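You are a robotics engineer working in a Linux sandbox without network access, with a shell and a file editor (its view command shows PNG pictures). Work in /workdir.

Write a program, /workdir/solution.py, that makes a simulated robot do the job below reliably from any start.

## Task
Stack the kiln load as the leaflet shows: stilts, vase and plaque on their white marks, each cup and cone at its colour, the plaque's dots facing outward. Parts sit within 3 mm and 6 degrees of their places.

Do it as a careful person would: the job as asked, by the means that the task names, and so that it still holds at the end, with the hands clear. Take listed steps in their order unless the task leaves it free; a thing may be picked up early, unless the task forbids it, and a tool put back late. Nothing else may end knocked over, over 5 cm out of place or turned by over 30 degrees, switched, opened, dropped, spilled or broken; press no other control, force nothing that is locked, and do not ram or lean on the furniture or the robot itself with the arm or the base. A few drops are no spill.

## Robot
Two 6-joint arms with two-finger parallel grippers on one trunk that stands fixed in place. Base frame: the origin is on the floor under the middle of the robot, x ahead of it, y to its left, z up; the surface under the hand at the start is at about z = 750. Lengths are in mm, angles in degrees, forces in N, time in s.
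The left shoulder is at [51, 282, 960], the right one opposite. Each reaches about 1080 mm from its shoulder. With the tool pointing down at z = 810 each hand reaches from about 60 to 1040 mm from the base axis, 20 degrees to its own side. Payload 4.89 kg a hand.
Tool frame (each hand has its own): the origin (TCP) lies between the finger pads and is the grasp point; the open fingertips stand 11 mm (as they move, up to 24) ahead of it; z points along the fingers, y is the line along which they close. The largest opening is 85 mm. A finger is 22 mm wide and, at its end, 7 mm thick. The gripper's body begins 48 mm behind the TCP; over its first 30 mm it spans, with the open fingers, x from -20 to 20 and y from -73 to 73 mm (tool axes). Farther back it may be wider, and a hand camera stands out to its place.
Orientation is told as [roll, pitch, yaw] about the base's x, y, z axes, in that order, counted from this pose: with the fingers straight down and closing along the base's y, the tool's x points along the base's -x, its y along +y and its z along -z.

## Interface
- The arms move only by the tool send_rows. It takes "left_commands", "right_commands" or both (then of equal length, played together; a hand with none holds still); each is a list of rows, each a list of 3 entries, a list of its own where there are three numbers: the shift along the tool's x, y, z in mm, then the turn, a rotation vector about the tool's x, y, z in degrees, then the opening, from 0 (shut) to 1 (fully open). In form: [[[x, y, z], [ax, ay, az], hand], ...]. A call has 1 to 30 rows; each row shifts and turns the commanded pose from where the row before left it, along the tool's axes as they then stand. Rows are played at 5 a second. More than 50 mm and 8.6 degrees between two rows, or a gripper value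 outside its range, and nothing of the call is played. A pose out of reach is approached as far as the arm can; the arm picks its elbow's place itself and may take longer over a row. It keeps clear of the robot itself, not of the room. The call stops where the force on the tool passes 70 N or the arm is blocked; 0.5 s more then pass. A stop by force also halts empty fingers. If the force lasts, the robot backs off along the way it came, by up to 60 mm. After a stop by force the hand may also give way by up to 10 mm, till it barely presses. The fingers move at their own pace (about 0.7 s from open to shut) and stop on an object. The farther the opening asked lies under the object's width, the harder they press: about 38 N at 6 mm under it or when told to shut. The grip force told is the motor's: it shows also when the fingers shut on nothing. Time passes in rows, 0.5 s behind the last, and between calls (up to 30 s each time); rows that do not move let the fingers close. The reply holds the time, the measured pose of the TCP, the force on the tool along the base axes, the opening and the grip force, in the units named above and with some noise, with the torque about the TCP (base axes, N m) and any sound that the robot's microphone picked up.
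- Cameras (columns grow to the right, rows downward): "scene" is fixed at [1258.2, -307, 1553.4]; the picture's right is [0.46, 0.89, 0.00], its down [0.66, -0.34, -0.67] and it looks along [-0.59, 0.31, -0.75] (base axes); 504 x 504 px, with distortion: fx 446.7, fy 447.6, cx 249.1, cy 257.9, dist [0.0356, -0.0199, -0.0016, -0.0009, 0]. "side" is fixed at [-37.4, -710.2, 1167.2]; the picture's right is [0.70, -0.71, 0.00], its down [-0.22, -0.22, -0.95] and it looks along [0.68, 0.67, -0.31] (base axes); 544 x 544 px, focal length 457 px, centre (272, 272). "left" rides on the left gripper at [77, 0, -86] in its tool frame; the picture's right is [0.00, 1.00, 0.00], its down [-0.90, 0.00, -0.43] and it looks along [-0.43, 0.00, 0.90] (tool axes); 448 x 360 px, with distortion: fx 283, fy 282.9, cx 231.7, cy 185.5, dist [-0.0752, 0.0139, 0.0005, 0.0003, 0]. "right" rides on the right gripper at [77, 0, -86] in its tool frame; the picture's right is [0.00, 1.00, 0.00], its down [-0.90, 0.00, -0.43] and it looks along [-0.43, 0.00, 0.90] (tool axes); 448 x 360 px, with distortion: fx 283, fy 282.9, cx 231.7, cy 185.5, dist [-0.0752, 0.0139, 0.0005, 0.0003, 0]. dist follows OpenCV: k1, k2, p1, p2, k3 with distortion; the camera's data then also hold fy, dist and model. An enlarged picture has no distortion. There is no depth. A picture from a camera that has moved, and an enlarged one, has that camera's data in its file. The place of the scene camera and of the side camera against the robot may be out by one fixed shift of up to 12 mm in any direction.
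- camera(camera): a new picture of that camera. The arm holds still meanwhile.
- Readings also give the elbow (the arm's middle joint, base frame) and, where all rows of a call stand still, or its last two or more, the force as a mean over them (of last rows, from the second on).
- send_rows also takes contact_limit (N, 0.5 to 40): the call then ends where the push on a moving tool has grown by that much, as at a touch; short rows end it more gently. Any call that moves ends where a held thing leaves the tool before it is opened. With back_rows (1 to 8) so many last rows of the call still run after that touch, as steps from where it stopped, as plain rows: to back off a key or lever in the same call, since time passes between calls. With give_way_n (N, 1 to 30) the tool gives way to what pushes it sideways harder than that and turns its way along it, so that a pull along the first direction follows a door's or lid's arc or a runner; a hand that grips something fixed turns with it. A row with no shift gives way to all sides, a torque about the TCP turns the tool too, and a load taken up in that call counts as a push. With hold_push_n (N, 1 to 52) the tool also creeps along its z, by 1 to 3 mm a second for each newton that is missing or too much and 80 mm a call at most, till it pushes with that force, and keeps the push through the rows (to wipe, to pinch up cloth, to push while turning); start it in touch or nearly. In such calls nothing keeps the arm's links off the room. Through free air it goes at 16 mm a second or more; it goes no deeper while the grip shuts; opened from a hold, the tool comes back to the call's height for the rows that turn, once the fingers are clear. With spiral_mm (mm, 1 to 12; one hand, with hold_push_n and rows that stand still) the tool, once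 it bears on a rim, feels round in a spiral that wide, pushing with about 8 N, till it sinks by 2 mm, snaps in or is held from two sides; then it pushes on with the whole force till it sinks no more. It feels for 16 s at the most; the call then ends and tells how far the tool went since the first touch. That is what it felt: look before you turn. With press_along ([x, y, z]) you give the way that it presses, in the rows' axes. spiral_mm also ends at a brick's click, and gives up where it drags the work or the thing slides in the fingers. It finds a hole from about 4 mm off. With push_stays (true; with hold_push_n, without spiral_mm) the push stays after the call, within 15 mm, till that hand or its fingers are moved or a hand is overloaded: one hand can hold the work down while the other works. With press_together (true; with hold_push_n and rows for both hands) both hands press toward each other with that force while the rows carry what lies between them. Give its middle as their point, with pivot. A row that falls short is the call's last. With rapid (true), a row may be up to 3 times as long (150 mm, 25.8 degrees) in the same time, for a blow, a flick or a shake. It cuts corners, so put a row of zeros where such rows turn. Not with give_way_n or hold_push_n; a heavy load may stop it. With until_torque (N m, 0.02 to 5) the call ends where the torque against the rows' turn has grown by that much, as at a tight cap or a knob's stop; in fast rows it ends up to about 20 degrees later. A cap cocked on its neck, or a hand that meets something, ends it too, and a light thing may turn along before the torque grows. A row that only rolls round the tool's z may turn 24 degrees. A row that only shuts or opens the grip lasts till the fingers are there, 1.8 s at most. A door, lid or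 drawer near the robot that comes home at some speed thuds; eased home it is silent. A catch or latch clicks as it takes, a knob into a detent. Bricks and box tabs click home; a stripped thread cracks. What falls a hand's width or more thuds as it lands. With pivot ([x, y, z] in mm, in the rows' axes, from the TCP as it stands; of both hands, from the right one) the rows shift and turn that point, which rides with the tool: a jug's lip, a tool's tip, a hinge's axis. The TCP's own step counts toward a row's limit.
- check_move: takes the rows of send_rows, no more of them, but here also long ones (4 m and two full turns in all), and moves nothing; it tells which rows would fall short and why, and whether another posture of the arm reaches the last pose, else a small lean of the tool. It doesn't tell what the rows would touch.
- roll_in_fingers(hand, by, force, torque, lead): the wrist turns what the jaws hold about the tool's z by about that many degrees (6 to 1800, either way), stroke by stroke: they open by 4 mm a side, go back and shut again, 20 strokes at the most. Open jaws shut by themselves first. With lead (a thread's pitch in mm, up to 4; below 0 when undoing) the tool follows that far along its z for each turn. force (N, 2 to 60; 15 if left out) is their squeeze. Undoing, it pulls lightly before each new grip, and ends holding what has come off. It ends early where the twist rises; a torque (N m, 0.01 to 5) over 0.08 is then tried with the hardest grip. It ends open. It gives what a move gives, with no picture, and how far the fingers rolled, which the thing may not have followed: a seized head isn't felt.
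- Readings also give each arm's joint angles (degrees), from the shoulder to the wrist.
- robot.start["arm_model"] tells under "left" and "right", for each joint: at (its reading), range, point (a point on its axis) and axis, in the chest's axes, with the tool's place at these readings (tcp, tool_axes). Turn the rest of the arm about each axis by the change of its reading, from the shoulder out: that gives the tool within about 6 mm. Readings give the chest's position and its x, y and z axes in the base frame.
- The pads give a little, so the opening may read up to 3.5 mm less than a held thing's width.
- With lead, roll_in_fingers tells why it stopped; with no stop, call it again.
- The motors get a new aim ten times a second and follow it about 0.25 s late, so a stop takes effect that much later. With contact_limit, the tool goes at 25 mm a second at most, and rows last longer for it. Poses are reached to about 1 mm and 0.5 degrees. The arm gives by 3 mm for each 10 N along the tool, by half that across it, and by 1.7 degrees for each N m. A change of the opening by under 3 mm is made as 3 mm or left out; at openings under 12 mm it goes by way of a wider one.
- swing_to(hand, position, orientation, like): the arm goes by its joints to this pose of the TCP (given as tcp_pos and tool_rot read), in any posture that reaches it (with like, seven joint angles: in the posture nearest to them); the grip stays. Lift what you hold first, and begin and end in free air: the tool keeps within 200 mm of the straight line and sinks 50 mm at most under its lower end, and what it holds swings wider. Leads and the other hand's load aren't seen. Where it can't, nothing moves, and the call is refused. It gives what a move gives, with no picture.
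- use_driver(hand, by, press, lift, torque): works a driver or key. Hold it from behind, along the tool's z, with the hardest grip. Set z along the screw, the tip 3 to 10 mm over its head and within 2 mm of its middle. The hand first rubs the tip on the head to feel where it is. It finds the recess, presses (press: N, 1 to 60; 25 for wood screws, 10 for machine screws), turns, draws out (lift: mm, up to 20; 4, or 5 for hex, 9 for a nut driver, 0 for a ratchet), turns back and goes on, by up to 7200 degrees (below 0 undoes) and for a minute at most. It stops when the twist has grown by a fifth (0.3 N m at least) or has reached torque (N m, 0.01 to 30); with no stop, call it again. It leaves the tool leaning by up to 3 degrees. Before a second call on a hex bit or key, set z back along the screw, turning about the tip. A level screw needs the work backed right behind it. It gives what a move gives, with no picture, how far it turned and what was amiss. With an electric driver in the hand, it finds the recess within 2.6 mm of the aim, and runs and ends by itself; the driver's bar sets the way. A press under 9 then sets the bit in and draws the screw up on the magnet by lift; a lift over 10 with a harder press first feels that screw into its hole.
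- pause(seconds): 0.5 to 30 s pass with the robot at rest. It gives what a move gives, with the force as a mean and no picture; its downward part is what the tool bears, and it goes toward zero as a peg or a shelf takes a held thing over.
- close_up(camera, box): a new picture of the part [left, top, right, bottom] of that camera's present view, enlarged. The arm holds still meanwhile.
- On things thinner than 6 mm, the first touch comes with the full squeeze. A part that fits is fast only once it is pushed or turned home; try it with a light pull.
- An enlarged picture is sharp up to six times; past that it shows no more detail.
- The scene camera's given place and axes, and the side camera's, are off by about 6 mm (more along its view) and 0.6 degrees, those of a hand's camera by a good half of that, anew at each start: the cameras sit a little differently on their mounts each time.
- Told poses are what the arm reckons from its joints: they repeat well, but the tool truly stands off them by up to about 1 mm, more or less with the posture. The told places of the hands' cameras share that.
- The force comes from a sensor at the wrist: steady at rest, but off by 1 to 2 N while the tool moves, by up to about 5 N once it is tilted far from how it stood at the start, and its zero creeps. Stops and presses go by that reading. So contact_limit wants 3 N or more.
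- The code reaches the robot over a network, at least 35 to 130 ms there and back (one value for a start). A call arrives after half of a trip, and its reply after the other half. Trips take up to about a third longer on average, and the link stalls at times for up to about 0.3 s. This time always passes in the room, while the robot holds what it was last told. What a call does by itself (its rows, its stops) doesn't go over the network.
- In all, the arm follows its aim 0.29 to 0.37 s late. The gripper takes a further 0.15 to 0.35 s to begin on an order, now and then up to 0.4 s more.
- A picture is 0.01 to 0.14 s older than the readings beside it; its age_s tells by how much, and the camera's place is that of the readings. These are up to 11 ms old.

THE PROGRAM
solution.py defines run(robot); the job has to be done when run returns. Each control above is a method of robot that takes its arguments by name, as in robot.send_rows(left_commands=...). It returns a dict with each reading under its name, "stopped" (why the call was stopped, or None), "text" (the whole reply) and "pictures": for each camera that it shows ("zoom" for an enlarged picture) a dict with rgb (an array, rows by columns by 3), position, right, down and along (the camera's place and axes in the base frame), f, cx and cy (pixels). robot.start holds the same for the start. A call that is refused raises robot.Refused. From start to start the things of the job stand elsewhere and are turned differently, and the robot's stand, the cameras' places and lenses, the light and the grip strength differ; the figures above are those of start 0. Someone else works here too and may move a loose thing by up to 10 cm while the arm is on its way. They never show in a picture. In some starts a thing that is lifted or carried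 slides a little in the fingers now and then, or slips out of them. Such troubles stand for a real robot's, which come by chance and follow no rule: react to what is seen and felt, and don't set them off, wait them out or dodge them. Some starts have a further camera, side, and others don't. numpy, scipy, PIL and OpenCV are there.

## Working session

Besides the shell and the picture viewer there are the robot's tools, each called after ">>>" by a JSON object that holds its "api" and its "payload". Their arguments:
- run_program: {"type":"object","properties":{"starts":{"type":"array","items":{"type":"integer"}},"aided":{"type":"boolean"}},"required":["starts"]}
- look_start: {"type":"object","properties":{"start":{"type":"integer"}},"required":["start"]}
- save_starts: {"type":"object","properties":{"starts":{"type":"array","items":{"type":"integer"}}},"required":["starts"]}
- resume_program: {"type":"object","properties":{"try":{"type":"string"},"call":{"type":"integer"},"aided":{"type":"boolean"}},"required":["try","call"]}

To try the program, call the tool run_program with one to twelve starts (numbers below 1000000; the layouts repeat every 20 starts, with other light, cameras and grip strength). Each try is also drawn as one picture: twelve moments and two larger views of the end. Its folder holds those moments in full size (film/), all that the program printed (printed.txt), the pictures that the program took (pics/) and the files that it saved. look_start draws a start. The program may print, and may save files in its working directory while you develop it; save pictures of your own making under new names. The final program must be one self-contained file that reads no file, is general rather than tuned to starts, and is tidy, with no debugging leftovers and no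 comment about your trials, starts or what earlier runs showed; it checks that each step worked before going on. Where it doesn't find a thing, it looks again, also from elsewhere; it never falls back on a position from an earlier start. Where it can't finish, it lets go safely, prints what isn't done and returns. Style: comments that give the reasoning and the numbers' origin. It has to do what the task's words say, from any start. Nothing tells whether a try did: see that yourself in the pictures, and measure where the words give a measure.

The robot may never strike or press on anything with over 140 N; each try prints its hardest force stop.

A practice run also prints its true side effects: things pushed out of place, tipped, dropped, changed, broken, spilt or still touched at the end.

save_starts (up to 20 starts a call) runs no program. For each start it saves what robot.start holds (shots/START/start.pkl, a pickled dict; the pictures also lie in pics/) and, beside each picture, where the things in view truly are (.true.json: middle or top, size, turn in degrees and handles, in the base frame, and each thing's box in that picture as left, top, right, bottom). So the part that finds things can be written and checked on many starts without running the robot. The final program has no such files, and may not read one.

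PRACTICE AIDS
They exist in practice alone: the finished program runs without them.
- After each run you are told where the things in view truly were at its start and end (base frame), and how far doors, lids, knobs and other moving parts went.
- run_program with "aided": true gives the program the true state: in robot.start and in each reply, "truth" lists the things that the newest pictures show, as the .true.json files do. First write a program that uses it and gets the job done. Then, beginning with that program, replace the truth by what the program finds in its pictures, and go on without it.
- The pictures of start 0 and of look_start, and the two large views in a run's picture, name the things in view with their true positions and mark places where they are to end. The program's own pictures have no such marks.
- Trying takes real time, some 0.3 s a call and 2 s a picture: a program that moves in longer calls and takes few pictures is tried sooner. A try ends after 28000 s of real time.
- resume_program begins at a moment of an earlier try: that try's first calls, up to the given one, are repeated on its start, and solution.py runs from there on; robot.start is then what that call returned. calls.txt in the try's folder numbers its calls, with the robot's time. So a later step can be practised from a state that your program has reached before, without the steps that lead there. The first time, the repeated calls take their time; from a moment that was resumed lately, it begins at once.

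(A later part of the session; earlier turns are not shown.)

```bash
cd /workdir && cat src/70_job.py
```

```text
# ---------------------------------------------------------------------------------------
# What is where
# ---------------------------------------------------------------------------------------

class Part:
    """A part of the kit: what it looks like, and its pose when last seen."""

    def __init__(self, name, shape, colour=None):
        self.name, self.shape, self.colour = name, shape, colour
        self.at = None
        self.near = []    # points at which to look, once it is missed
        self.home = None  # a plate's pose on its stand

    def middle(self):
        return moved(self.at, self.shape.middle)

    def miss(self):
        if self.at is not None:
            self.at, self.near = None, [self.middle()]


class Place:
    """A place in the load, told from the slab, the shelf or the plaque."""

    def __init__(self, shape, base, position, z, depth=0.0):
        self.shape, self.base, self.offset = shape, base, shift(*position, z)
        self.depth = depth  # how far a peg, spigot or socket rim stands above the seat
        self.colour, self.part = None, None
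        self.fillings = 0

    def goal(self):
        return self.base.at @ self.offset

    def error(self, at):
        """How far a pose is from this place, in mm and in degrees."""
        off = inverse(self.goal()) @ at
        spin = 0 if self.shape in ROUND else wrap(heading(off[:, 0]), HANDLING[self.shape].period)
        return np.linalg.norm(off[:3, 3]), max(abs(spin), lean(off))

    def accepts(self, at):
        """The task allows 3 mm and 6 degrees; first tries leave room for errors of sight."""
        share = min(0.6 + 0.1 * self.fillings, 0.95)
        off, spin = self.error(at)
        return off < 3 * share and spin < 6 * share


class Table:
    """The parts, the places that the leaflet gives them, and all else that is in the way."""

    def __init__(self):
        kit = [("stilt", STILT, "pale")] * 2 + [("tall prop", TALL_PROP, "pale")] * 3
        kit += [("short prop", SHORT_PROP, "terracotta")] * 3
        kit += [(f"{colour} cup", CUP, colour) for colour in ("pink", "blue")]
        kit += [(f"{colour} cone", CONE, colour) for colour in ("yellow", "pink", "green")]
        self.slab, self.rack = Part("slab", SLAB), Part("rack", RACK)
        self.shelf, self.plaque = Part("shelf", SHELF), Part("plaque", PLAQUE, "terracotta")
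        self.parts = [Part(*entry) for entry in kit]
        self.parts += [Part("vase", VASE, "green"), self.plaque, self.shelf, Part("cover", COVER)]
        self.room = None  # where the leaflets (x) and the wall (y) begin

        # The leaflet's steps, in its order. The colours are read off the rings and the dots.
        slab, shelf = self.slab, self.shelf
        self.cups = [Place(CUP, slab, at, SLAB_TOP + STILT.height) for at in RINGS]
        self.cones = [Place(CONE, self.plaque, at, SOCKET_FLOOR, PLAQUE.height - SOCKET_FLOOR)
                      for at in SOCKETS]
        self.steps = [
            [Place(STILT, slab, at, SLAB_TOP) for at in RINGS],
            self.cups,
            [Place(TALL_PROP, slab, at, SLAB_TOP, SLAB.height - SLAB_TOP) for at in POSTS],
            [Place(SHELF, slab, (0, 0), SLAB_TOP + TALL, SPIGOT)],
            [Place(VASE, shelf, VASE_MARK, PLATE_TOP), Place(PLAQUE, shelf, PLAQUE_MARK, PLATE_TOP)],
            self.cones,
            [Place(SHORT_PROP, shelf, at, PLATE_TOP, SPIGOT - PLATE_TOP) for at in POSTS],
            [Place(COVER, shelf, (0, 0), PLATE_TOP + SHORT, SPIGOT)]]
        self.places = sum(self.steps, [])

    def floor(self):
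        """The slab, or the shelf once that is on: what the load is being built on."""
        return self.slab if self.shelf in self.loose() else self.shelf

    def loose(self):
        return [part for part in self.parts if all(place.part is not part for place in self.places)]

    def bodies(self, *without):
        return ([(part.shape, part.at) for part in (self.slab, self.rack, *self.parts)
                 if part.at is not None and part not in without]
                + [(STAND, shift(z=-STAND.height) @ part.home) for part in self.parts
                   if part.home is not None])

    def obstacles(self, *without):
        ahead, left = self.room
        # The leaflets' tops are 270 mm above the table.
        room = Shape([box((ahead, 2000), (-2000, 2000), (0, TABLE + 275)),
                      box((-500, 2000), (left, 2000), (0, 3000))])
        return Obstacles(self.bodies(*without) + [(room, np.eye(4))])

    def ground(self, spot):
        """The height of the topmost surface on which a part can rest at a spot."""
        heights = [TABLE]
        for shape, at in self.bodies():
            top = {SLAB: SLAB_TOP, SHELF: PLATE_TOP, COVER: PLATE_TOP, RACK: RACK_FLOOR}.get(shape)
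            local = moved(inverse(at), (*spot, at[2, 3]))
            if top and (abs(local[:2]) < shape.points[:, :2].max(axis=0)).all():
                heights.append(at[2, 3] + top)
        return max(heights)

    def settled(self, shape, at):
        """A sighted pose, set true where it is within 3 degrees of upright or 3 mm of the ground."""
        if lean(at) < 3:
            at = level(at)
        elif shape in (*ROUND, STILT):  # its turn about its own axis doesn't show: put x level
            at = at @ turn("z", heading(at[2, :2]) - 90)
        elif shape is CONE:             # of its three like faces, count the lowest as the front
            at = max((at @ turn("z", yaw) for yaw in (0, 120, 240)), key=lambda at: at[2, 1])
        above = moved(at, shape.points)[:, 2].min() - self.ground(moved(at, shape.middle)[:2])
        return shift(z=-above) @ at if abs(above) < 3 else at

    def free_spots(self, part):
        """Spots on the table with much room around them and within easy reach, the best first."""
        spots = np.array(list(itertools.product(np.arange(400.0, 860, 20), np.arange(-460.0, 461, 20),
                                                [TABLE])))
        room = self.obstacles(part).beside(spots).min(axis=1)
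        merit = np.minimum(room, 90) - np.linalg.norm(spots[:, :2] - (560, 0), axis=1) / 15
        merit[room < part.shape.radius + 5] = -np.inf
        best = []
        while len(best) < 6 and merit.max() > -np.inf:
            best.append(spots[merit.argmax()])
            merit[np.linalg.norm(spots - best[-1], axis=1) < 110] = -np.inf
        return [shift(*spot) for spot in best]

    def survey(self, views):
        """Views prepared for a search, without the colours of all that is known."""
        survey = Survey(views)
        for part in self.parts:
            if part.at is not None:
                survey.explain(part.colour or "pale", moved(part.at, part.shape.points))
            if part.at is not None and part.shape is SHELF:
                survey.explain("green", moved(part.at, circle(28, PLATE_TOP, *VASE_MARK)))
        for place, ring in zip(self.cups, RINGS):
            for colour in ("pale", place.colour):
                survey.explain(colour, moved(self.slab.at, circle(33, SLAB_TOP, *ring)))
        return survey

    def spots(self, survey, colour, height):
        """Patches of a colour on the table or the shelf, as points on the surface under them."""
        floors = [TABLE] + [TABLE + SLAB_TOP + TALL + PLATE_TOP] * (self.floor() is self.shelf)
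        return [np.r_[spot, self.ground(spot)] for floor in floors
                for spot in survey.spots(colour, floor + height)[:20]
                if spot[0] < self.room[0] - 5 and spot[1] < self.room[1] - 10
                and self.ground(spot) >= floor - 3]

    def find_flat_things(self, views):
        """Find the plates on their stands, and the rack in which some cones wait."""
        for part in (*(part for part in self.parts if part.shape in PLATES), self.rack):
            z = TABLE + (0 if part is self.rack else STAND.height)
            at, _ = find_flat(views, part.shape, z, [at for _, at in self.bodies()])
            at, quality = fit(views, part.shape, at, (4, 4, 0, 0, 0, 4))
            debug(f"found {part.name} {quality:.2f} at {at[:3, 3].round()}")
            if quality > 0.25:
                part.at, part.home = at, None if part is self.rack else at

    def find_upright(self, views):
        """Find the parts that stand as they should. True ones score over 0.6, others 0.5."""
        survey, sightings = self.survey(views), []
        for shape, colour in dict.fromkeys((p.shape, p.colour) for p in self.parts if p.at is None):
            for foot in self.spots(survey, colour, 0.75 * shape.height):
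                _, at = survey.guesses(colour, shape, all_around(shape, [UPRIGHT]), foot, 24)[0]
                sightings.append((*survey.confirm(colour, shape, at, self.bodies()), shape, colour))
        for at, score, shape, colour in sorted(sightings, key=lambda sighting: -sighting[1]):
            part = next((p for p in self.parts if (p.shape, p.colour) == (shape, colour)
                         and p.at is None), None)
            if part and score > 0.58 and not self.taken(moved(at, shape.middle)):
                part.at = at
                debug(f"found {part.name} {score:.2f} at {at[:3, 3].round()}")

    def taken(self, point):
        """Whether a known thing has its middle about here."""
        return any(np.linalg.norm(point - moved(at, shape.middle)) < 12 for shape, at in self.bodies()
                   if shape not in (STAND, RACK))

    def find_plate(self, part, views):
        """Find a plate that has fallen or been moved: first near where it was, then anywhere."""
        known = [at for shape, at in self.bodies() if shape in (SLAB, *PLATES)]
        for point in part.near + [find_flat(views, part.shape, TABLE + STAND.height, known)[0][:3, 3]]:
            near = facing_most(views, point, 4)
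            found = sorted(fallen_plate(near[0], part.shape, point), key=lambda guess: -guess[0])
            guesses = [at for _, at in found if not self.taken(moved(at, part.shape.middle))][:12]
            at, _ = fit(near, part.shape, guesses, (8, 8, 14, 9, 9, 4), self.bodies())
            at, quality = fit(near, part.shape, [at, at @ turn("z", 180)], (3, 3, 4, 3, 3, 2), self.bodies())
            debug(f"NOTE plate {part.name} q={quality:.2f} at {at[:3, 3]} lean {lean(at):.0f}")
            if quality > 0.45 and not self.taken(moved(at, part.shape.middle)):
                part.at = at
                return

    def leads(self, part, views):
        """Points at which a missing part may be, however it lies, the likeliest first."""
        survey = self.survey(views)
        attitudes = list(all_around(part.shape, sum(RESTS[part.shape], [])))
        feet = [foot for height in (12, 0.75 * part.shape.height)
                for foot in self.spots(survey, part.colour, height)[:8]]
        guesses = [survey.guesses(part.colour, part.shape, attitudes, foot, 24)[0] for foot in feet]
        guesses.sort(key=lambda guess: -guess[0])
        debug("   leads", [(round(float(s), 2), moved(at, part.shape.middle).round()) for s, at in guesses[:4]])
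        return [moved(at, part.shape.middle) for score, at in guesses if score > 0.15]


# ---------------------------------------------------------------------------------------
# The job
# ---------------------------------------------------------------------------------------

# What a hand holds: `at` is the part's pose in the tool frame.
Hold = collections.namedtuple("Hold", "arm part grasp at")


def around(shape, at, margin):
    """Points that frame a body with a margin."""
    return (moved(at, skin(shape, 12))[:, None] + box(*[(-margin, margin)] * 3)).reshape(-1, 3)


class Job:
    def __init__(self, robot):
        self.arms = [Arm(robot, "left"), Arm(robot, "right")]
        self.table = Table()
        self.hold, self.ready = None, False
        self.sweep_yaws = itertools.cycle((0, 30, -30))

    # ---- moving ----

    def overhead(self, arm, target):
        """The way up, and across to above a pose, that clears everything near it."""
        top = max(arm.aim[2, 3], target[2, 3])
        ends = [shift(z=top - tool[2, 3]) @ tool for tool in (arm.aim, target)]
        rise = max(0, TABLE + 150 - top)
        if self.table.room:
            carried = self.hold if self.hold and self.hold.arm is arm else None
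            obstacles, rise = self.table.obstacles(self.hold and self.hold.part), 0
            for tool in arm.route(*ends, 30):
                points = hand_points(tool, max(arm.grip, arm.opening))
                if carried:  # it may slide down by about a pad's length without falling
                    points = np.vstack([points, moved(shift(z=-20) @ tool @ carried.at,
                                                      skin(carried.part.shape, 10))])
                rise = max(rise, min(obstacles.rise(points, 25) + 15, 300))
        return [arm.within_reach(shift(z=rise) @ tool) for tool in ends]

    def travel(self, arm, target):
        arm.move(*self.overhead(arm, target), target)

    def park(self, arm):
        home = hand_pose(np.multiply(REST, (1, arm.sign, 1)), pitch=10)
        if not np.allclose(arm.aim, home, atol=2):
            self.travel(arm, home)

    def use(self, arm):
        """One arm works at a time; the other waits in front of its own shoulder."""
        for other in self.arms:
            if other is not arm:
                self.park(other)

    # ---- looking ----

    def sweep(self):
        """Wide views of the whole table from above the leaflets, from a new side each time."""
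        views, yaw = [], next(self.sweep_yaws)
        for arm in self.arms:
            self.use(arm)
            for x, y, pitch in ((430, 380, 10), (600, 380, 10), (750, 380, 0),
                                (750, 130, 0), (600, 130, 10), (430, 130, 10)):
                self.travel(arm, hand_pose((x, y * arm.sign, 1110), yaw, pitch))
                views.append(arm.look())
            if arm.wood is None:
                arm.wood = commonest_chroma(views[-6:])
        return views

    def circle_around(self, arm, points, stations):
        """Enlarged views of some points from several (height above the lowest, yaw, pitch)."""
        self.use(arm)
        middle, obstacles, views = points.mean(axis=0), self.table.obstacles(), []
        for height, yaw, pitch in stations:
            options = (arm.facing(middle, points[:, 2].min() + height + rise, -yaw * arm.sign * share, less)
                       for share in (1, 0.5, 0) for rise in range(0, 161, 40)
                       for less in range(pitch, -41, -5))
            tool = next((tool for tool in options if effort(arm, tool, OPEN, obstacles, 0) < 11
                         and obstacles.rise(hand_points(tool, OPEN), 25) < -15), None)
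            if tool is not None:
                self.travel(arm, tool)
                views.append(arm.look(points))
        return views

    def set_up(self):
        """Find the slab and the room's limits, calibrate both cameras, then find the parts."""
< truncated lines 292-506 >
...    return shift(z=share * lift / 2) @ part.at @ grasp.tool @ shift(z=-share * lift / 2)

        for _ in range(4):
            plan = self.plan(part, goals)
            if not plan:
                return None
            arm, grasp, goal = plan
            self.use(arm)
            arm.grip = grasp.opening
            self.travel(arm, above(1))
            self.measure(arm, part)
            off = untwist(inverse(arm.aim) @ above(1))
            if np.linalg.norm(off[:3]) < 4 and np.linalg.norm(off[3:]) < 5:
                break
        else:
            raise Trouble(f"the {part.name} is found in a new place at each look")
        arm.move(above(0.75))
        if arm.feel(above(0), 5, 5):
            part.miss()
            arm.fail(f"the fingers met something on the way down to the {part.name}")
        if grasp.grounded:
            arm.feel(shift(z=-6) @ arm.aim, 1, 4)
        arm.set_grip(0)
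        if abs(arm.opening - grasp.width) > 4:
            found = arm.opening
            arm.set_grip(grasp.opening)
            part.miss()
            arm.fail(f"the fingers closed to {found:.0f} mm at the {part.name}")
        # The fingers have centred the part between them.
        view = arm.look(around(part.shape, part.at, 10))
        held = inverse(view.tool) @ part.at
        centred = view.tool @ shift(y=(inverse(grasp.tool) - held)[1, 3]) @ held
        at, quality = fit([view], part.shape, centred, (2, 2, 0, 0, 0, 3 * (part.shape not in ROUND)),
                          self.table.bodies(part))
        self.hold = Hold(arm, part, grasp, inverse(view.tool) @ (at if quality > SEEN else centred))
        debug(f"   gripped q={quality:.2f} opening {arm.opening} force {arm.force} moved {untwist(inverse(centred) @ at).round(1)}")
        return goal

    def lower(self, goal, place=None):
        """Carry the held part to a pose and set it down there, by sight and by touch."""
        arm, part = self.hold[:2]
        depth = place.depth if place else 0
        spin = inverse(place.goal()) @ goal if place else None
        arm.move(*self.overhead(arm, shift(z=depth + 18) @ goal @ inverse(self.hold.at)))
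        self.look_in_hand()
        # A miss leaves the part on a rim; later tries go 1.2 mm to each side of the sighting.
        for nudge in [np.zeros(3)] * 2 + list(circle(1.2, 0, corners=4)):
            arm.feel(shift(z=depth + 18) @ goal @ inverse(self.hold.at), 5, 5)
            self.look_in_hand()
            if place:
                goal = self.sight(place) @ spin
            tool = shift(*nudge) @ goal @ inverse(self.hold.at)
            touched = arm.feel(shift(z=depth + 5) @ tool, 3, 5) or arm.feel(shift(z=-8) @ tool, 1.5, 5)
            if part.shape in PLATES:  # on a spigot it would tip in the fingers before it is felt
                self.look_in_hand()
            at = arm.tool @ self.hold.at
            x, y, z = (at - goal)[:3, 3]
            debug(f"   down touched {touched} off {np.r_[x, y, z, untwist(inverse(goal) @ at)[3:]].round(1)} force {arm.force}")
            # The lowest rim to be caught on is a peg's top, 6.5 mm above the seat.
            seated = touched and -4 < z < 2.5 and np.hypot(x, y) < 2 and lean(inverse(goal) @ at) < 3
            if seated or (not place and z < 5):
                self.release(goal)
                return
            arm.move(shift(z=max(5, depth + 18 - z)) @ arm.aim)
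        arm.fail(f"the {part.name} does not go down onto its seat")

    def release(self, at):
        arm, part, grasp, _ = self.hold
        # Opened in one go, the squeezed pads may flick a light part aside by 2 or 3 mm.
        arm.set_grip(max(arm.opening, grasp.width) + 1)
        arm.set_grip(grasp.opening if part.shape in PLATES else grasp.width + 9)
        for place in self.table.places:  # cones ride along in the plaque
            if place.part and place.base is part:
                place.part.at = at @ inverse(part.at) @ place.part.at
        self.hold, part.at = None, at
        lift = shift(z=HANDLING[part.shape].lift / 2)
        arm.move(lift @ arm.aim @ inverse(lift))
        if turns_to_right(part.shape, at) == 0:
            self.measure(arm, part)
        else:  # on its side it may roll or settle
            part.miss()
            if not self.study(part, part.near[0]):
                raise Trouble(f"the {part.name} did not stay where it was put")

    def set_aside(self, part):
        """Put a part on a free spot, a quarter turn nearer to upright if the hand has room."""
        turns, spots = turns_to_right(part.shape, part.at), self.table.free_spots(part)
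        for rests in RESTS[part.shape][max(turns - 1, 0):turns + 1]:
            # A part that lies is left with its top toward the robot, whence the hand comes next.
            attitudes = [turn("z", yaw) @ rest for rest in rests for yaw in range(0, 360, 30)]
            goal = self.pick(part, [spot @ resting(part.shape, attitude) for spot in spots
                                    for attitude in attitudes if attitude[0, 2] < 0.1])
            if goal is not None:
                debug(f"NOTE sets aside {part.name} to {goal[:3, 3]} lean {lean(goal):.0f}")
                self.lower(goal)
                return True
        return part.shape is CONE and turns > 0 and self.drag(part)

    def plan_drag(self, part):
        """The shortest slide, then turn, that brings a lying cone to where it can be pinched.

        Returns the arm and its tool poses in the frame of the cone as it lies, or None.
        """
        table, middle = self.table, shift(*part.middle())
        # 5 mm apart, the tips bear on its faces 4 mm under the ridge, over the centre of mass.
        astride = [pinch((0, 5, 18), 90 * sign, 90 * sign, 0, 5) for sign in (1, -1)]
        pinches = [grasp for grasp in grasps(CONE) if grasp.grounded and grasp.penalty < 12]
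        obstacles = table.obstacles(part)
        # The cone itself is low enough to pass under a plate on its stand.
        low = table.obstacles(part, *(other for other in table.loose() if other.shape in PLATES))

        def placed(x, y, yaw):
            return middle @ shift(x, y) @ turn("z", yaw) @ inverse(middle) @ part.at

        def clear(path):
            return all(low.gap(moved(shift(z=2) @ at, skin(CONE, 6))) > -1.5
                       and abs(table.ground(moved(at, CONE.middle)[:2]) - table.ground(middle[:2, 3])) < 1
                       for at in reversed(path))

        slides = {(x, y): [placed(x * share, y * share, 0)
                           for share in np.linspace(0, 1, 2 + int(np.hypot(x, y) / 5))]
                  for x, y in itertools.product(range(-150, 151, 10), repeat=2)}
        moves = [(*end, yaw) for end, path in slides.items() if clear(path) for yaw in range(-180, 181, 15)]
        for x, y, yaw in sorted(moves, key=np.linalg.norm):
            spin = [placed(x, y, yaw * share) for share in np.linspace(0, 1, 1 + abs(yaw) // 5)]
            if not (clear(spin[::3]) and any(
                    effort(arm, spin[-1] @ grasp.tool, grasp.opening, obstacles, 60) < 16
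                    for arm in self.arms for grasp in pinches)):
                continue
            path = slides[x, y] + spin[1:]
            for arm, grip in itertools.product(self.arms, astride):
                if all(effort(arm, at @ grip, 5, obstacles, 40) < np.inf for at in path):
                    return arm, [inverse(part.at) @ at @ grip for at in path]
        return None

    def drag(self, part):
        """Slide a lying cone into the open, the fingertips astride its ridge."""
        plan = self.plan_drag(part)
        if not plan:
            return False
        arm, path = plan
        debug(f"NOTE drags {untwist(part.at @ path[-1] @ inverse(part.at @ path[0]))[5]} to {(part.at @ path[-1])[:3, 3]} with {arm.side}")
        self.use(arm)
        arm.grip = 40
        self.travel(arm, shift(z=40) @ part.at @ path[0])
        self.measure(arm, part)
        tools = [part.at @ step for step in path]
        arm.set_grip(5)
        if not arm.feel(shift(z=6) @ tools[0], 5, 5):
            arm.feel(shift(z=-5) @ tools[0], 1.5, 4)
        touch = shift(z=(arm.aim - tools[0])[2, 3])
        arm.play([touch @ tool for tool in tools], hold_push_n=6)
        arm.aim = arm.tool
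        arm.set_grip(20)
        part.at = tools[-1] @ inverse(path[0])
        part.miss()
        arm.move(shift(z=30) @ arm.aim)
        if not self.study(part, part.near[0]):
            raise Trouble(f"the {part.name} did not slide as planned")
        return True

    def make_way(self, part, place):
        """Clear the load of a stray part, or else move the wanted part or a neighbour of it."""
        table = self.table
        others = [other for other in table.loose() if other is not part and other.at is not None
                  and other.shape not in PLATES]
        others.sort(key=lambda other: np.linalg.norm(other.middle() - part.middle()))
        strays = [other for other in others
                  if np.linalg.norm((other.middle() - place.goal()[:3, 3])[:2]) < 80
                  and table.ground(other.middle()[:2]) > TABLE + RACK_FLOOR]
        neighbours = [other for other in others if np.linalg.norm(other.middle() - part.middle()) < 130]
        if not any(map(self.set_aside, strays + [part] * (part.shape not in PLATES) + neighbours)):
            raise Trouble(f"no hand has room to take the {part.name}")

    def fill(self, place):
        """Bring a fitting part to a place."""
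        if place.shape is CONE and place.colour is None:
            self.read_dots()
        kind = [part for part in self.table.loose()
                if part.shape is place.shape and place.colour in (None, part.colour)]
        if all(part.at is None for part in kind):
            raise Trouble(f"the {kind[0].name} was not found")
        part = min((part for part in kind if part.at is not None),
                   key=lambda part: np.linalg.norm(part.middle() - place.goal()[:3, 3]))
        debug(part.name)
        if place.accepts(part.at):  # it fell right, or was hidden for a while
            place.part = part
            return
        if place.fillings >= 6:
            raise Trouble(f"the {part.name} does not stay in its place")
        goals = [place.goal() @ turn("z", yaw) for yaw in range(0, 360, HANDLING[part.shape].period)]
        for _ in range(6):
            goal = None if turns_to_right(part.shape, part.at) else self.pick(part, goals)
            if goal is not None:
                break
            self.make_way(part, place)
        else:
            raise Trouble(f"no hand has room to take the {part.name} to its place")
        self.lower(goal, place)
        place.fillings += 1
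        debug("   rests off %.1f spin %.1f" % place.error(part.at), (part.at - place.goal())[:2, 3])
        # A plate that is down on its props is located by their spigots.
        if part.shape in PLATES or place.accepts(part.at):
            place.part = part

    def stack(self):
        """Work through the leaflet; a step is done once it and all before it pass inspection."""
        due = []
        for step in self.table.steps:
            due += step
            while not all(place.part for place in due):
                self.fill(next(place for place in due if not place.part))
                if all(place.part for place in due):
                    self.inspect()

    # ---- when things go wrong ----

    def let_go(self):
        """Empty the hand: by touch alone, as it isn't known how the part lies in it."""
        if not self.hold:
            return
        arm, part, grasp, held = self.hold
        if arm.opening > grasp.width - 6:
            attitude, obstacles = pose((arm.tool @ held)[:3, :3]), self.table.obstacles(part)
            goals = [spot @ resting(part.shape, turn("z", yaw) @ attitude)
                     for spot in self.table.free_spots(part) for yaw in range(0, 360, 30)]
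            if part.shape in PLATES or not goals:  # back to where it came from
                goals = [part.at]
            tool = min((shift(z=30) @ goal @ inverse(held) for goal in goals),
                       key=lambda tool: effort(arm, tool, grasp.opening, obstacles, 60))
            self.travel(arm, shift(z=20) @ tool)
            arm.feel(shift(z=-35) @ tool, 3, 5)
        arm.set_grip(grasp.opening)
        part.at, self.hold = arm.tool @ held, None
        part.miss()
        part.near[0][2] = self.table.ground(part.near[0][:2]) + 10

    def recover(self):
        """Look over the table again: what else has moved, and where is what is missed?"""
        self.let_go()
        table, views = self.table, self.sweep()
        survey = Survey(views)
        for part in table.loose():
            if part.at is not None:
                others = table.bodies(part)
                if part.colour:
                    at, score = survey.confirm(part.colour, part.shape, part.at, others)
                else:
                    at, score = fit(views, part.shape, part.at, (4, 4, 0, 0, 0, 3), others)
                debug(f"      confirm {part.name} {score:.2f}")
                if score < 0.5 or np.linalg.norm((at - part.at)[:3, 3]) > 5:
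                    part.miss()
        for place in table.places:
            if place.shape in PLATES and not place.part and self.fetch_back(place, views):
                views = self.sweep()
        self.inspect()
        self.search(views)

    def fetch_back(self, place, views):
        """Take a fallen plate back to its stand, so that what it hit can be seen and mended."""
        plate = next(part for part in self.table.parts if part.shape is place.shape)
        if plate.at is None:
            self.table.find_plate(plate, views)
        if plate.at is None:
            raise Trouble(f"the {plate.name} was not found")
        if plate.home is None or np.linalg.norm((plate.at - plate.home)[:3, 3]) < 60:
            return False
        if place.base.at is not None and place.accepts(plate.at):
            place.part = plate
            return False
        if self.pick(plate, [plate.home]) is None:
            raise Trouble(f"no hand has room to take the {plate.name}")
        self.lower(plate.home)
        return True

    def run(self):
        for _ in range(10):
            try:
                self.recover() if self.ready else self.set_up()
                self.stack()
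                break
            except Trouble as trouble:
                print(f"TROUBLE Looking again, because {trouble}.")
        for finish in (self.let_go, *(functools.partial(self.park, arm) for arm in self.arms)):
            try:
                finish()
            except Trouble as trouble:
                print(f"While clearing away, {trouble}.")
        left = [part.name for part in self.table.loose()]
        print(f"Not in place: {', '.join(left)}." if left else "The load is stacked.")


def run(robot):
    Job(robot).run()
```

```bash
cd /workdir && sed -n 288,510p src/70_job.py
```

```text
        return views

    def set_up(self):
        """Find the slab and the room's limits, calibrate both cameras, then find the parts."""
        table, views = self.table, self.sweep()
        slab, score = find_flat(views, SLAB, TABLE)
        debug(f"found slab {score:.2f}")
        if score < 0.15:
            raise Trouble("the slab was not found")
        table.room = room_limits(views, slab)
        table.slab.at, seen = slab, []
        for arm in reversed(self.arms):
            close = self.circle_around(arm, around(SLAB, slab, 8), (
                (280, 0, 10), (170, 80, 5), (220, 40, -15), (170, 0, 0), (200, -40, 20), (170, -80, 5)))
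            arm.align(close)
            at, scatter = calibrate(arm, close, slab)
            debug(f"{arm.side} camera calibrated; its views agree within {scatter:.1f} mm")
            if scatter > 2.5:
                raise Trouble(f"the {arm.side} camera's views of the slab disagree")
            seen.append(at)
        # The arms' reckonings differ by up to 2 mm; both are shifted to agree on the slab.
        slab = seen[0] @ twist(untwist(inverse(seen[0]) @ seen[1]) / 2)
        slab[2, 3] = TABLE
        for arm, at in zip(reversed(self.arms), seen):
            arm.offset = shift(*(slab - at)[:3, 3])
            arm.aim = arm.offset @ arm.aim
        table.slab.at = slab
        marks = [moved(slab, circle(29.5, SLAB_TOP, *at)) for at in RINGS]
        for place, colour in zip(table.cups, read_colours(close[0], marks, ("pink", "blue"))):
            place.colour = colour
        table.find_flat_things(views)
        table.find_upright(views)
        self.ready = True
        self.search(views)

    def study(self, part, point):
        """Look at a point from three sides; say if the part is there, and note how it lies."""
        shape, table = part.shape, self.table
        reach = shape.radius + 25
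        views = self.circle_around(self.arms[int(point[1] < 0)],
                                   point + box((-reach, reach), (-reach, reach), (-10, 10)),
                                   ((130, 0, 0), (130, 70, 0), (130, -70, 0)))
        if not views:
            return False
        # It may rest in any way, on the ground or propped on something.
        survey, others = table.survey(views), table.bodies()
        tilts = [np.eye(4)] + [turn(axis, angle) for axis in "xy" for angle in (-18, 18)]
        found = survey.guesses(part.colour, shape, all_around(shape, sum(RESTS[shape], []), tilts),
                               (*point[:2], max(table.ground(point[:2]) - 32, TABLE)), 18, range(0, 37, 6))
        guesses = [at for rank, (_, at) in enumerate(found) if rank < 30 or lean(at) < 1]
        at, _ = fit(views, shape, guesses, (3, 3, 4, 9, 9, 9), others)
        # Outlines look much the same end for end, so each half turn is tried too.
        ends = [at @ shift(*shape.middle) @ half @ shift(*-shape.middle)
                for half in (np.eye(4), *(turn(axis, 180) for axis in "xyz"))]
        if shape is CUP:
            ends = [end for end in ends if survey.mouth_first(part.colour, end)] or ends
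        at, quality = fit(views, shape, ends, (2, 2, 2, 3, 3, 3), others)
        likeness = survey.likeness(part.colour, shape, at, np.zeros((1, 3)))[0]
        debug(f"NOTE studied {part.name} q={quality:.2f} like {likeness:.2f} middle {moved(at, shape.middle)} lean {lean(at):.0f}")
        # Chance matches stay under 0.45 in both. Against a ground of the part's own colour
        # the likeness is low, and the edges have to be the clearer for it.
        sure = quality > 0.4 and likeness > 0.1 and quality + likeness / 2 > 0.75
        if not sure or table.taken(moved(at, shape.middle)):
            return False
        part.at = table.settled(shape, at)
        return True

    def search(self, views):
        """Follow the leads in wide views to each part that is missing."""
        for part in reversed(self.table.parts):  # the plates first: they hide other things
            if part.at is None and part.shape in PLATES:
                self.table.find_plate(part, views)
            elif part.at is None:
                tried = []
                for point in self.table.leads(part, views)[:4] + part.near:
                    if all(np.linalg.norm(point - other) > 20 for other in tried):
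                        tried.append(point)
                        if self.study(part, point):
                            break

    def read_dots(self):
        plaque = self.table.plaque.at
        arm = self.arms[1]
        self.use(arm)
        self.travel(arm, arm.facing(plaque[:3, 3], plaque[2, 3] + 90, heading(plaque[:3, 1]), -20))
        view = arm.look(around(PLAQUE, plaque, 10))
        dots = [moved(plaque @ shift(x, -15, 7) @ turn("x", 90), circle(2.5, 0)) for x, _ in SOCKETS]
        for place, colour in zip(self.table.cones, read_colours(view, dots, ("yellow", "pink", "green"))):
            place.colour = colour
        debug("dots", [place.colour for place in self.table.cones])

    def measure(self, arm, part):
        """Look closely at a resting part and note where it is."""
        view = arm.look(around(part.shape, part.at, 14))
        others, middle = self.table.bodies(part), shift(*moved(part.at, part.shape.middle))
        # Wide views don't tell how a cone is turned, or the plaque's front from its back.
        upright = lean(part.at) < 5
        turns = {CONE: (0, 15, -15, 30, -30, 45, -45, 60), PLAQUE: (0, 180)}.get(part.shape, [0])
        guesses = [middle @ turn("z", yaw) @ inverse(middle) @ part.at
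                   for yaw in (turns if upright else [0])]
        swivel = 0 if part.shape in (*ROUND, STILT) and abs(part.at[2, 2]) > 0.99 else 4 if part.shape in PLATES else 8
        at, quality = fit([view], part.shape, guesses, (6, 6, 0, 0, 0, swivel), others)
        if part.shape is STILT and upright:
            spin = wrap(heading(spikes_turn(view, at)[:, 0]), 120)
            at, quality = fit([view], STILT, at @ turn("z", spin), (1, 1, 0, 0, 0, 3), others)
        debug(f"   measured {part.name} q={quality:.2f} moved {untwist(inverse(part.at) @ at).round(1)}")
        if quality < SEEN:
            part.miss()
            raise Trouble(f"the {part.name} is not where it was")
        part.at = at

    def look_in_hand(self):
        """Measure how the held part lies in the fingers: it may have slid or swung."""
        arm, part, grasp, held = self.hold
        if arm.opening < grasp.width - 6:
            raise Trouble(f"the {part.name} has left the fingers")
        at = arm.tool @ held
        view = arm.look(np.vstack([around(part.shape, at, 10), around(part.shape, shift(z=-20) @ at, 5)]))
        at, others = view.tool @ held, self.table.bodies(part)
        # A frame between the pads, with its z as nearly downward as they allow.
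        pads = view.tool @ shift(z=12) @ turn("y", heading(-view.tool[2, [2, 0]]))
        guesses = [pads @ shift(z=slide) @ turn("y", swing) @ inverse(pads) @ at
                   for slide in range(0, 31, 6) for swing in (0, -8, 8, -16, 16)]
        # One view hardly tells a slide from a shift sideways, but weight only pulls down:
        # a shift is believed only where it explains the picture clearly better.
        spin = 0 if part.shape in ROUND else 2
        (at, quality), (other, rival) = (
            fit([view], part.shape, guesses, (sideways, 1, 3.5, 0.5, 4.5, spin), others, pads)
            for sideways in (0, 4))
        debug(f"   in hand q={quality:.2f} rival {rival:.2f} open {arm.opening} change",
              untwist(inverse(pads) @ at @ inverse(view.tool @ held) @ pads).round(1))
        if rival > quality + 0.12:
            at, quality = other, rival
            debug("NOTE rival", untwist(inverse(pads) @ at @ inverse(view.tool @ held) @ pads).round(1))
        if quality < SEEN:
            raise Trouble(f"the {part.name} lies askew in the fingers")
        self.hold = Hold(arm, part, grasp, inverse(view.tool) @ at)

    def sight(self, place):
        """Where a place is, as the carrying hand's camera shows its base from here."""
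        arm, part, _, held = self.hold
        base = place.base
        if part.shape not in PLATES:  # a plate hides all that is under it
            view = arm.look(around(base.shape, base.at, 8))
            others = self.table.bodies(part, base) + [(part.shape, view.tool @ held)]
            at, quality = fit([view], base.shape, base.at, (3, 3, 0, 0, 0, 2), others)
            debug(f"   base q={quality:.2f} moved {untwist(inverse(base.at) @ at).round(1)}")
            if quality < SEEN:
                raise Trouble(f"the {base.name} is not where it was")
            if base is self.table.plaque:  # it is light enough to be nudged by a cone
                base.at = at
            return at @ place.offset
        return place.goal()

    def inspect(self):
        """Check from three sides the placed parts that lie open; what is off counts as loose."""
        table = self.table
        floor, places = table.floor(), []
        for place in table.places:
            if place.part and place.shape in PLATES:  # it hides all that came before it
                places.clear()
            if place.part and place.shape is CUP:     # and a cup hides its stilt
                places.remove(table.steps[0][table.cups.index(place)])
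            if place.part and place.shape is not COVER:
                places.append(place)
        if not places:
            return
        views = self.circle_around(self.arms[1], moved(floor.at, box((-108, 108), (-78, 78), (0, 100))),
                                   ((200, 0, -10), (200, 70, 0), (200, -70, 0)))
        for place in places:
            part = place.part
            at, quality = fit(views, part.shape, part.at, (4, 4, 0, 0, 0, 0 if part.shape in ROUND else 5),
                              table.bodies(part))
            if part.shape in PLATES:
                debug(f"   inspected {part.name} q={quality:.2f} moved {(at - part.at)[:2, 3]}")
                part.at = at if quality > 0.4 else part.at
            elif quality < 0.4 or place.base.at is None:
                debug(f"NOTE   inspected {part.name} q={quality:.2f}")
                part.miss()
                place.part = None
            else:
                debug(f"   inspected {part.name} q={quality:.2f} off %.1f spin %.1f" % place.error(at), (at - place.goal())[:2, 3])
                part.at = at
                place.part = part if place.accepts(at) else None

    # ---- handling ----

    def plan(self, part, goals):
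        """The easiest (arm, grasp, goal) that takes a part to one of some poses, or None."""
        obstacles = self.table.obstacles(part)
        ways = [(grasp.penalty + (180 - lean(part.at @ grasp.tool)) / 8, grasp)
                for grasp in grasps(part.shape) if not grasp.grounded or lean(part.at) > 60]
        ways.sort(key=lambda way: way[0])
        least, best, known = np.inf, None, {}
        for (floor, grasp), arm in itertools.product(ways, self.arms):
            if floor > least:
                break
            tool = part.at @ grasp.tool
            cost = grasp.penalty + effort(arm, tool, grasp.opening, obstacles, 60)
            if cost > least or cost == np.inf:
                continue
            cost += np.linalg.norm(untwist(inverse(arm.aim) @ tool)[3:]) / 120
            for goal in goals:
                key = arm, grasp.width, *(goal @ grasp.tool * (50, 50, 50, 1)).round().ravel()
                if key not in known:
                    known[key] = effort(arm, goal @ grasp.tool, grasp.width + 9, obstacles, 60)
                if cost + known[key] < least:
                    least, best = cost + known[key], (arm, grasp, goal)
        if best:
            debug(f"   plan {best[0].side} cost {least:.1f} lean {180 - lean(part.at @ best[1].tool):.0f}"
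                  f" to {180 - lean(best[2] @ best[1].tool):.0f} open {best[1].opening}")
        return best

    def pick(self, part, goals):
        """Take a part in hand; return the goal chosen for it, or None if none can be reached."""
        lift = HANDLING[part.shape].lift

        def above(share):  # half up and half back along the fingers keeps the part in view
            return shift(z=share * lift / 2) @ part.at @ grasp.tool @ shift(z=-share * lift / 2)

        for _ in range(4):
            plan = self.plan(part, goals)
            if not plan:
```

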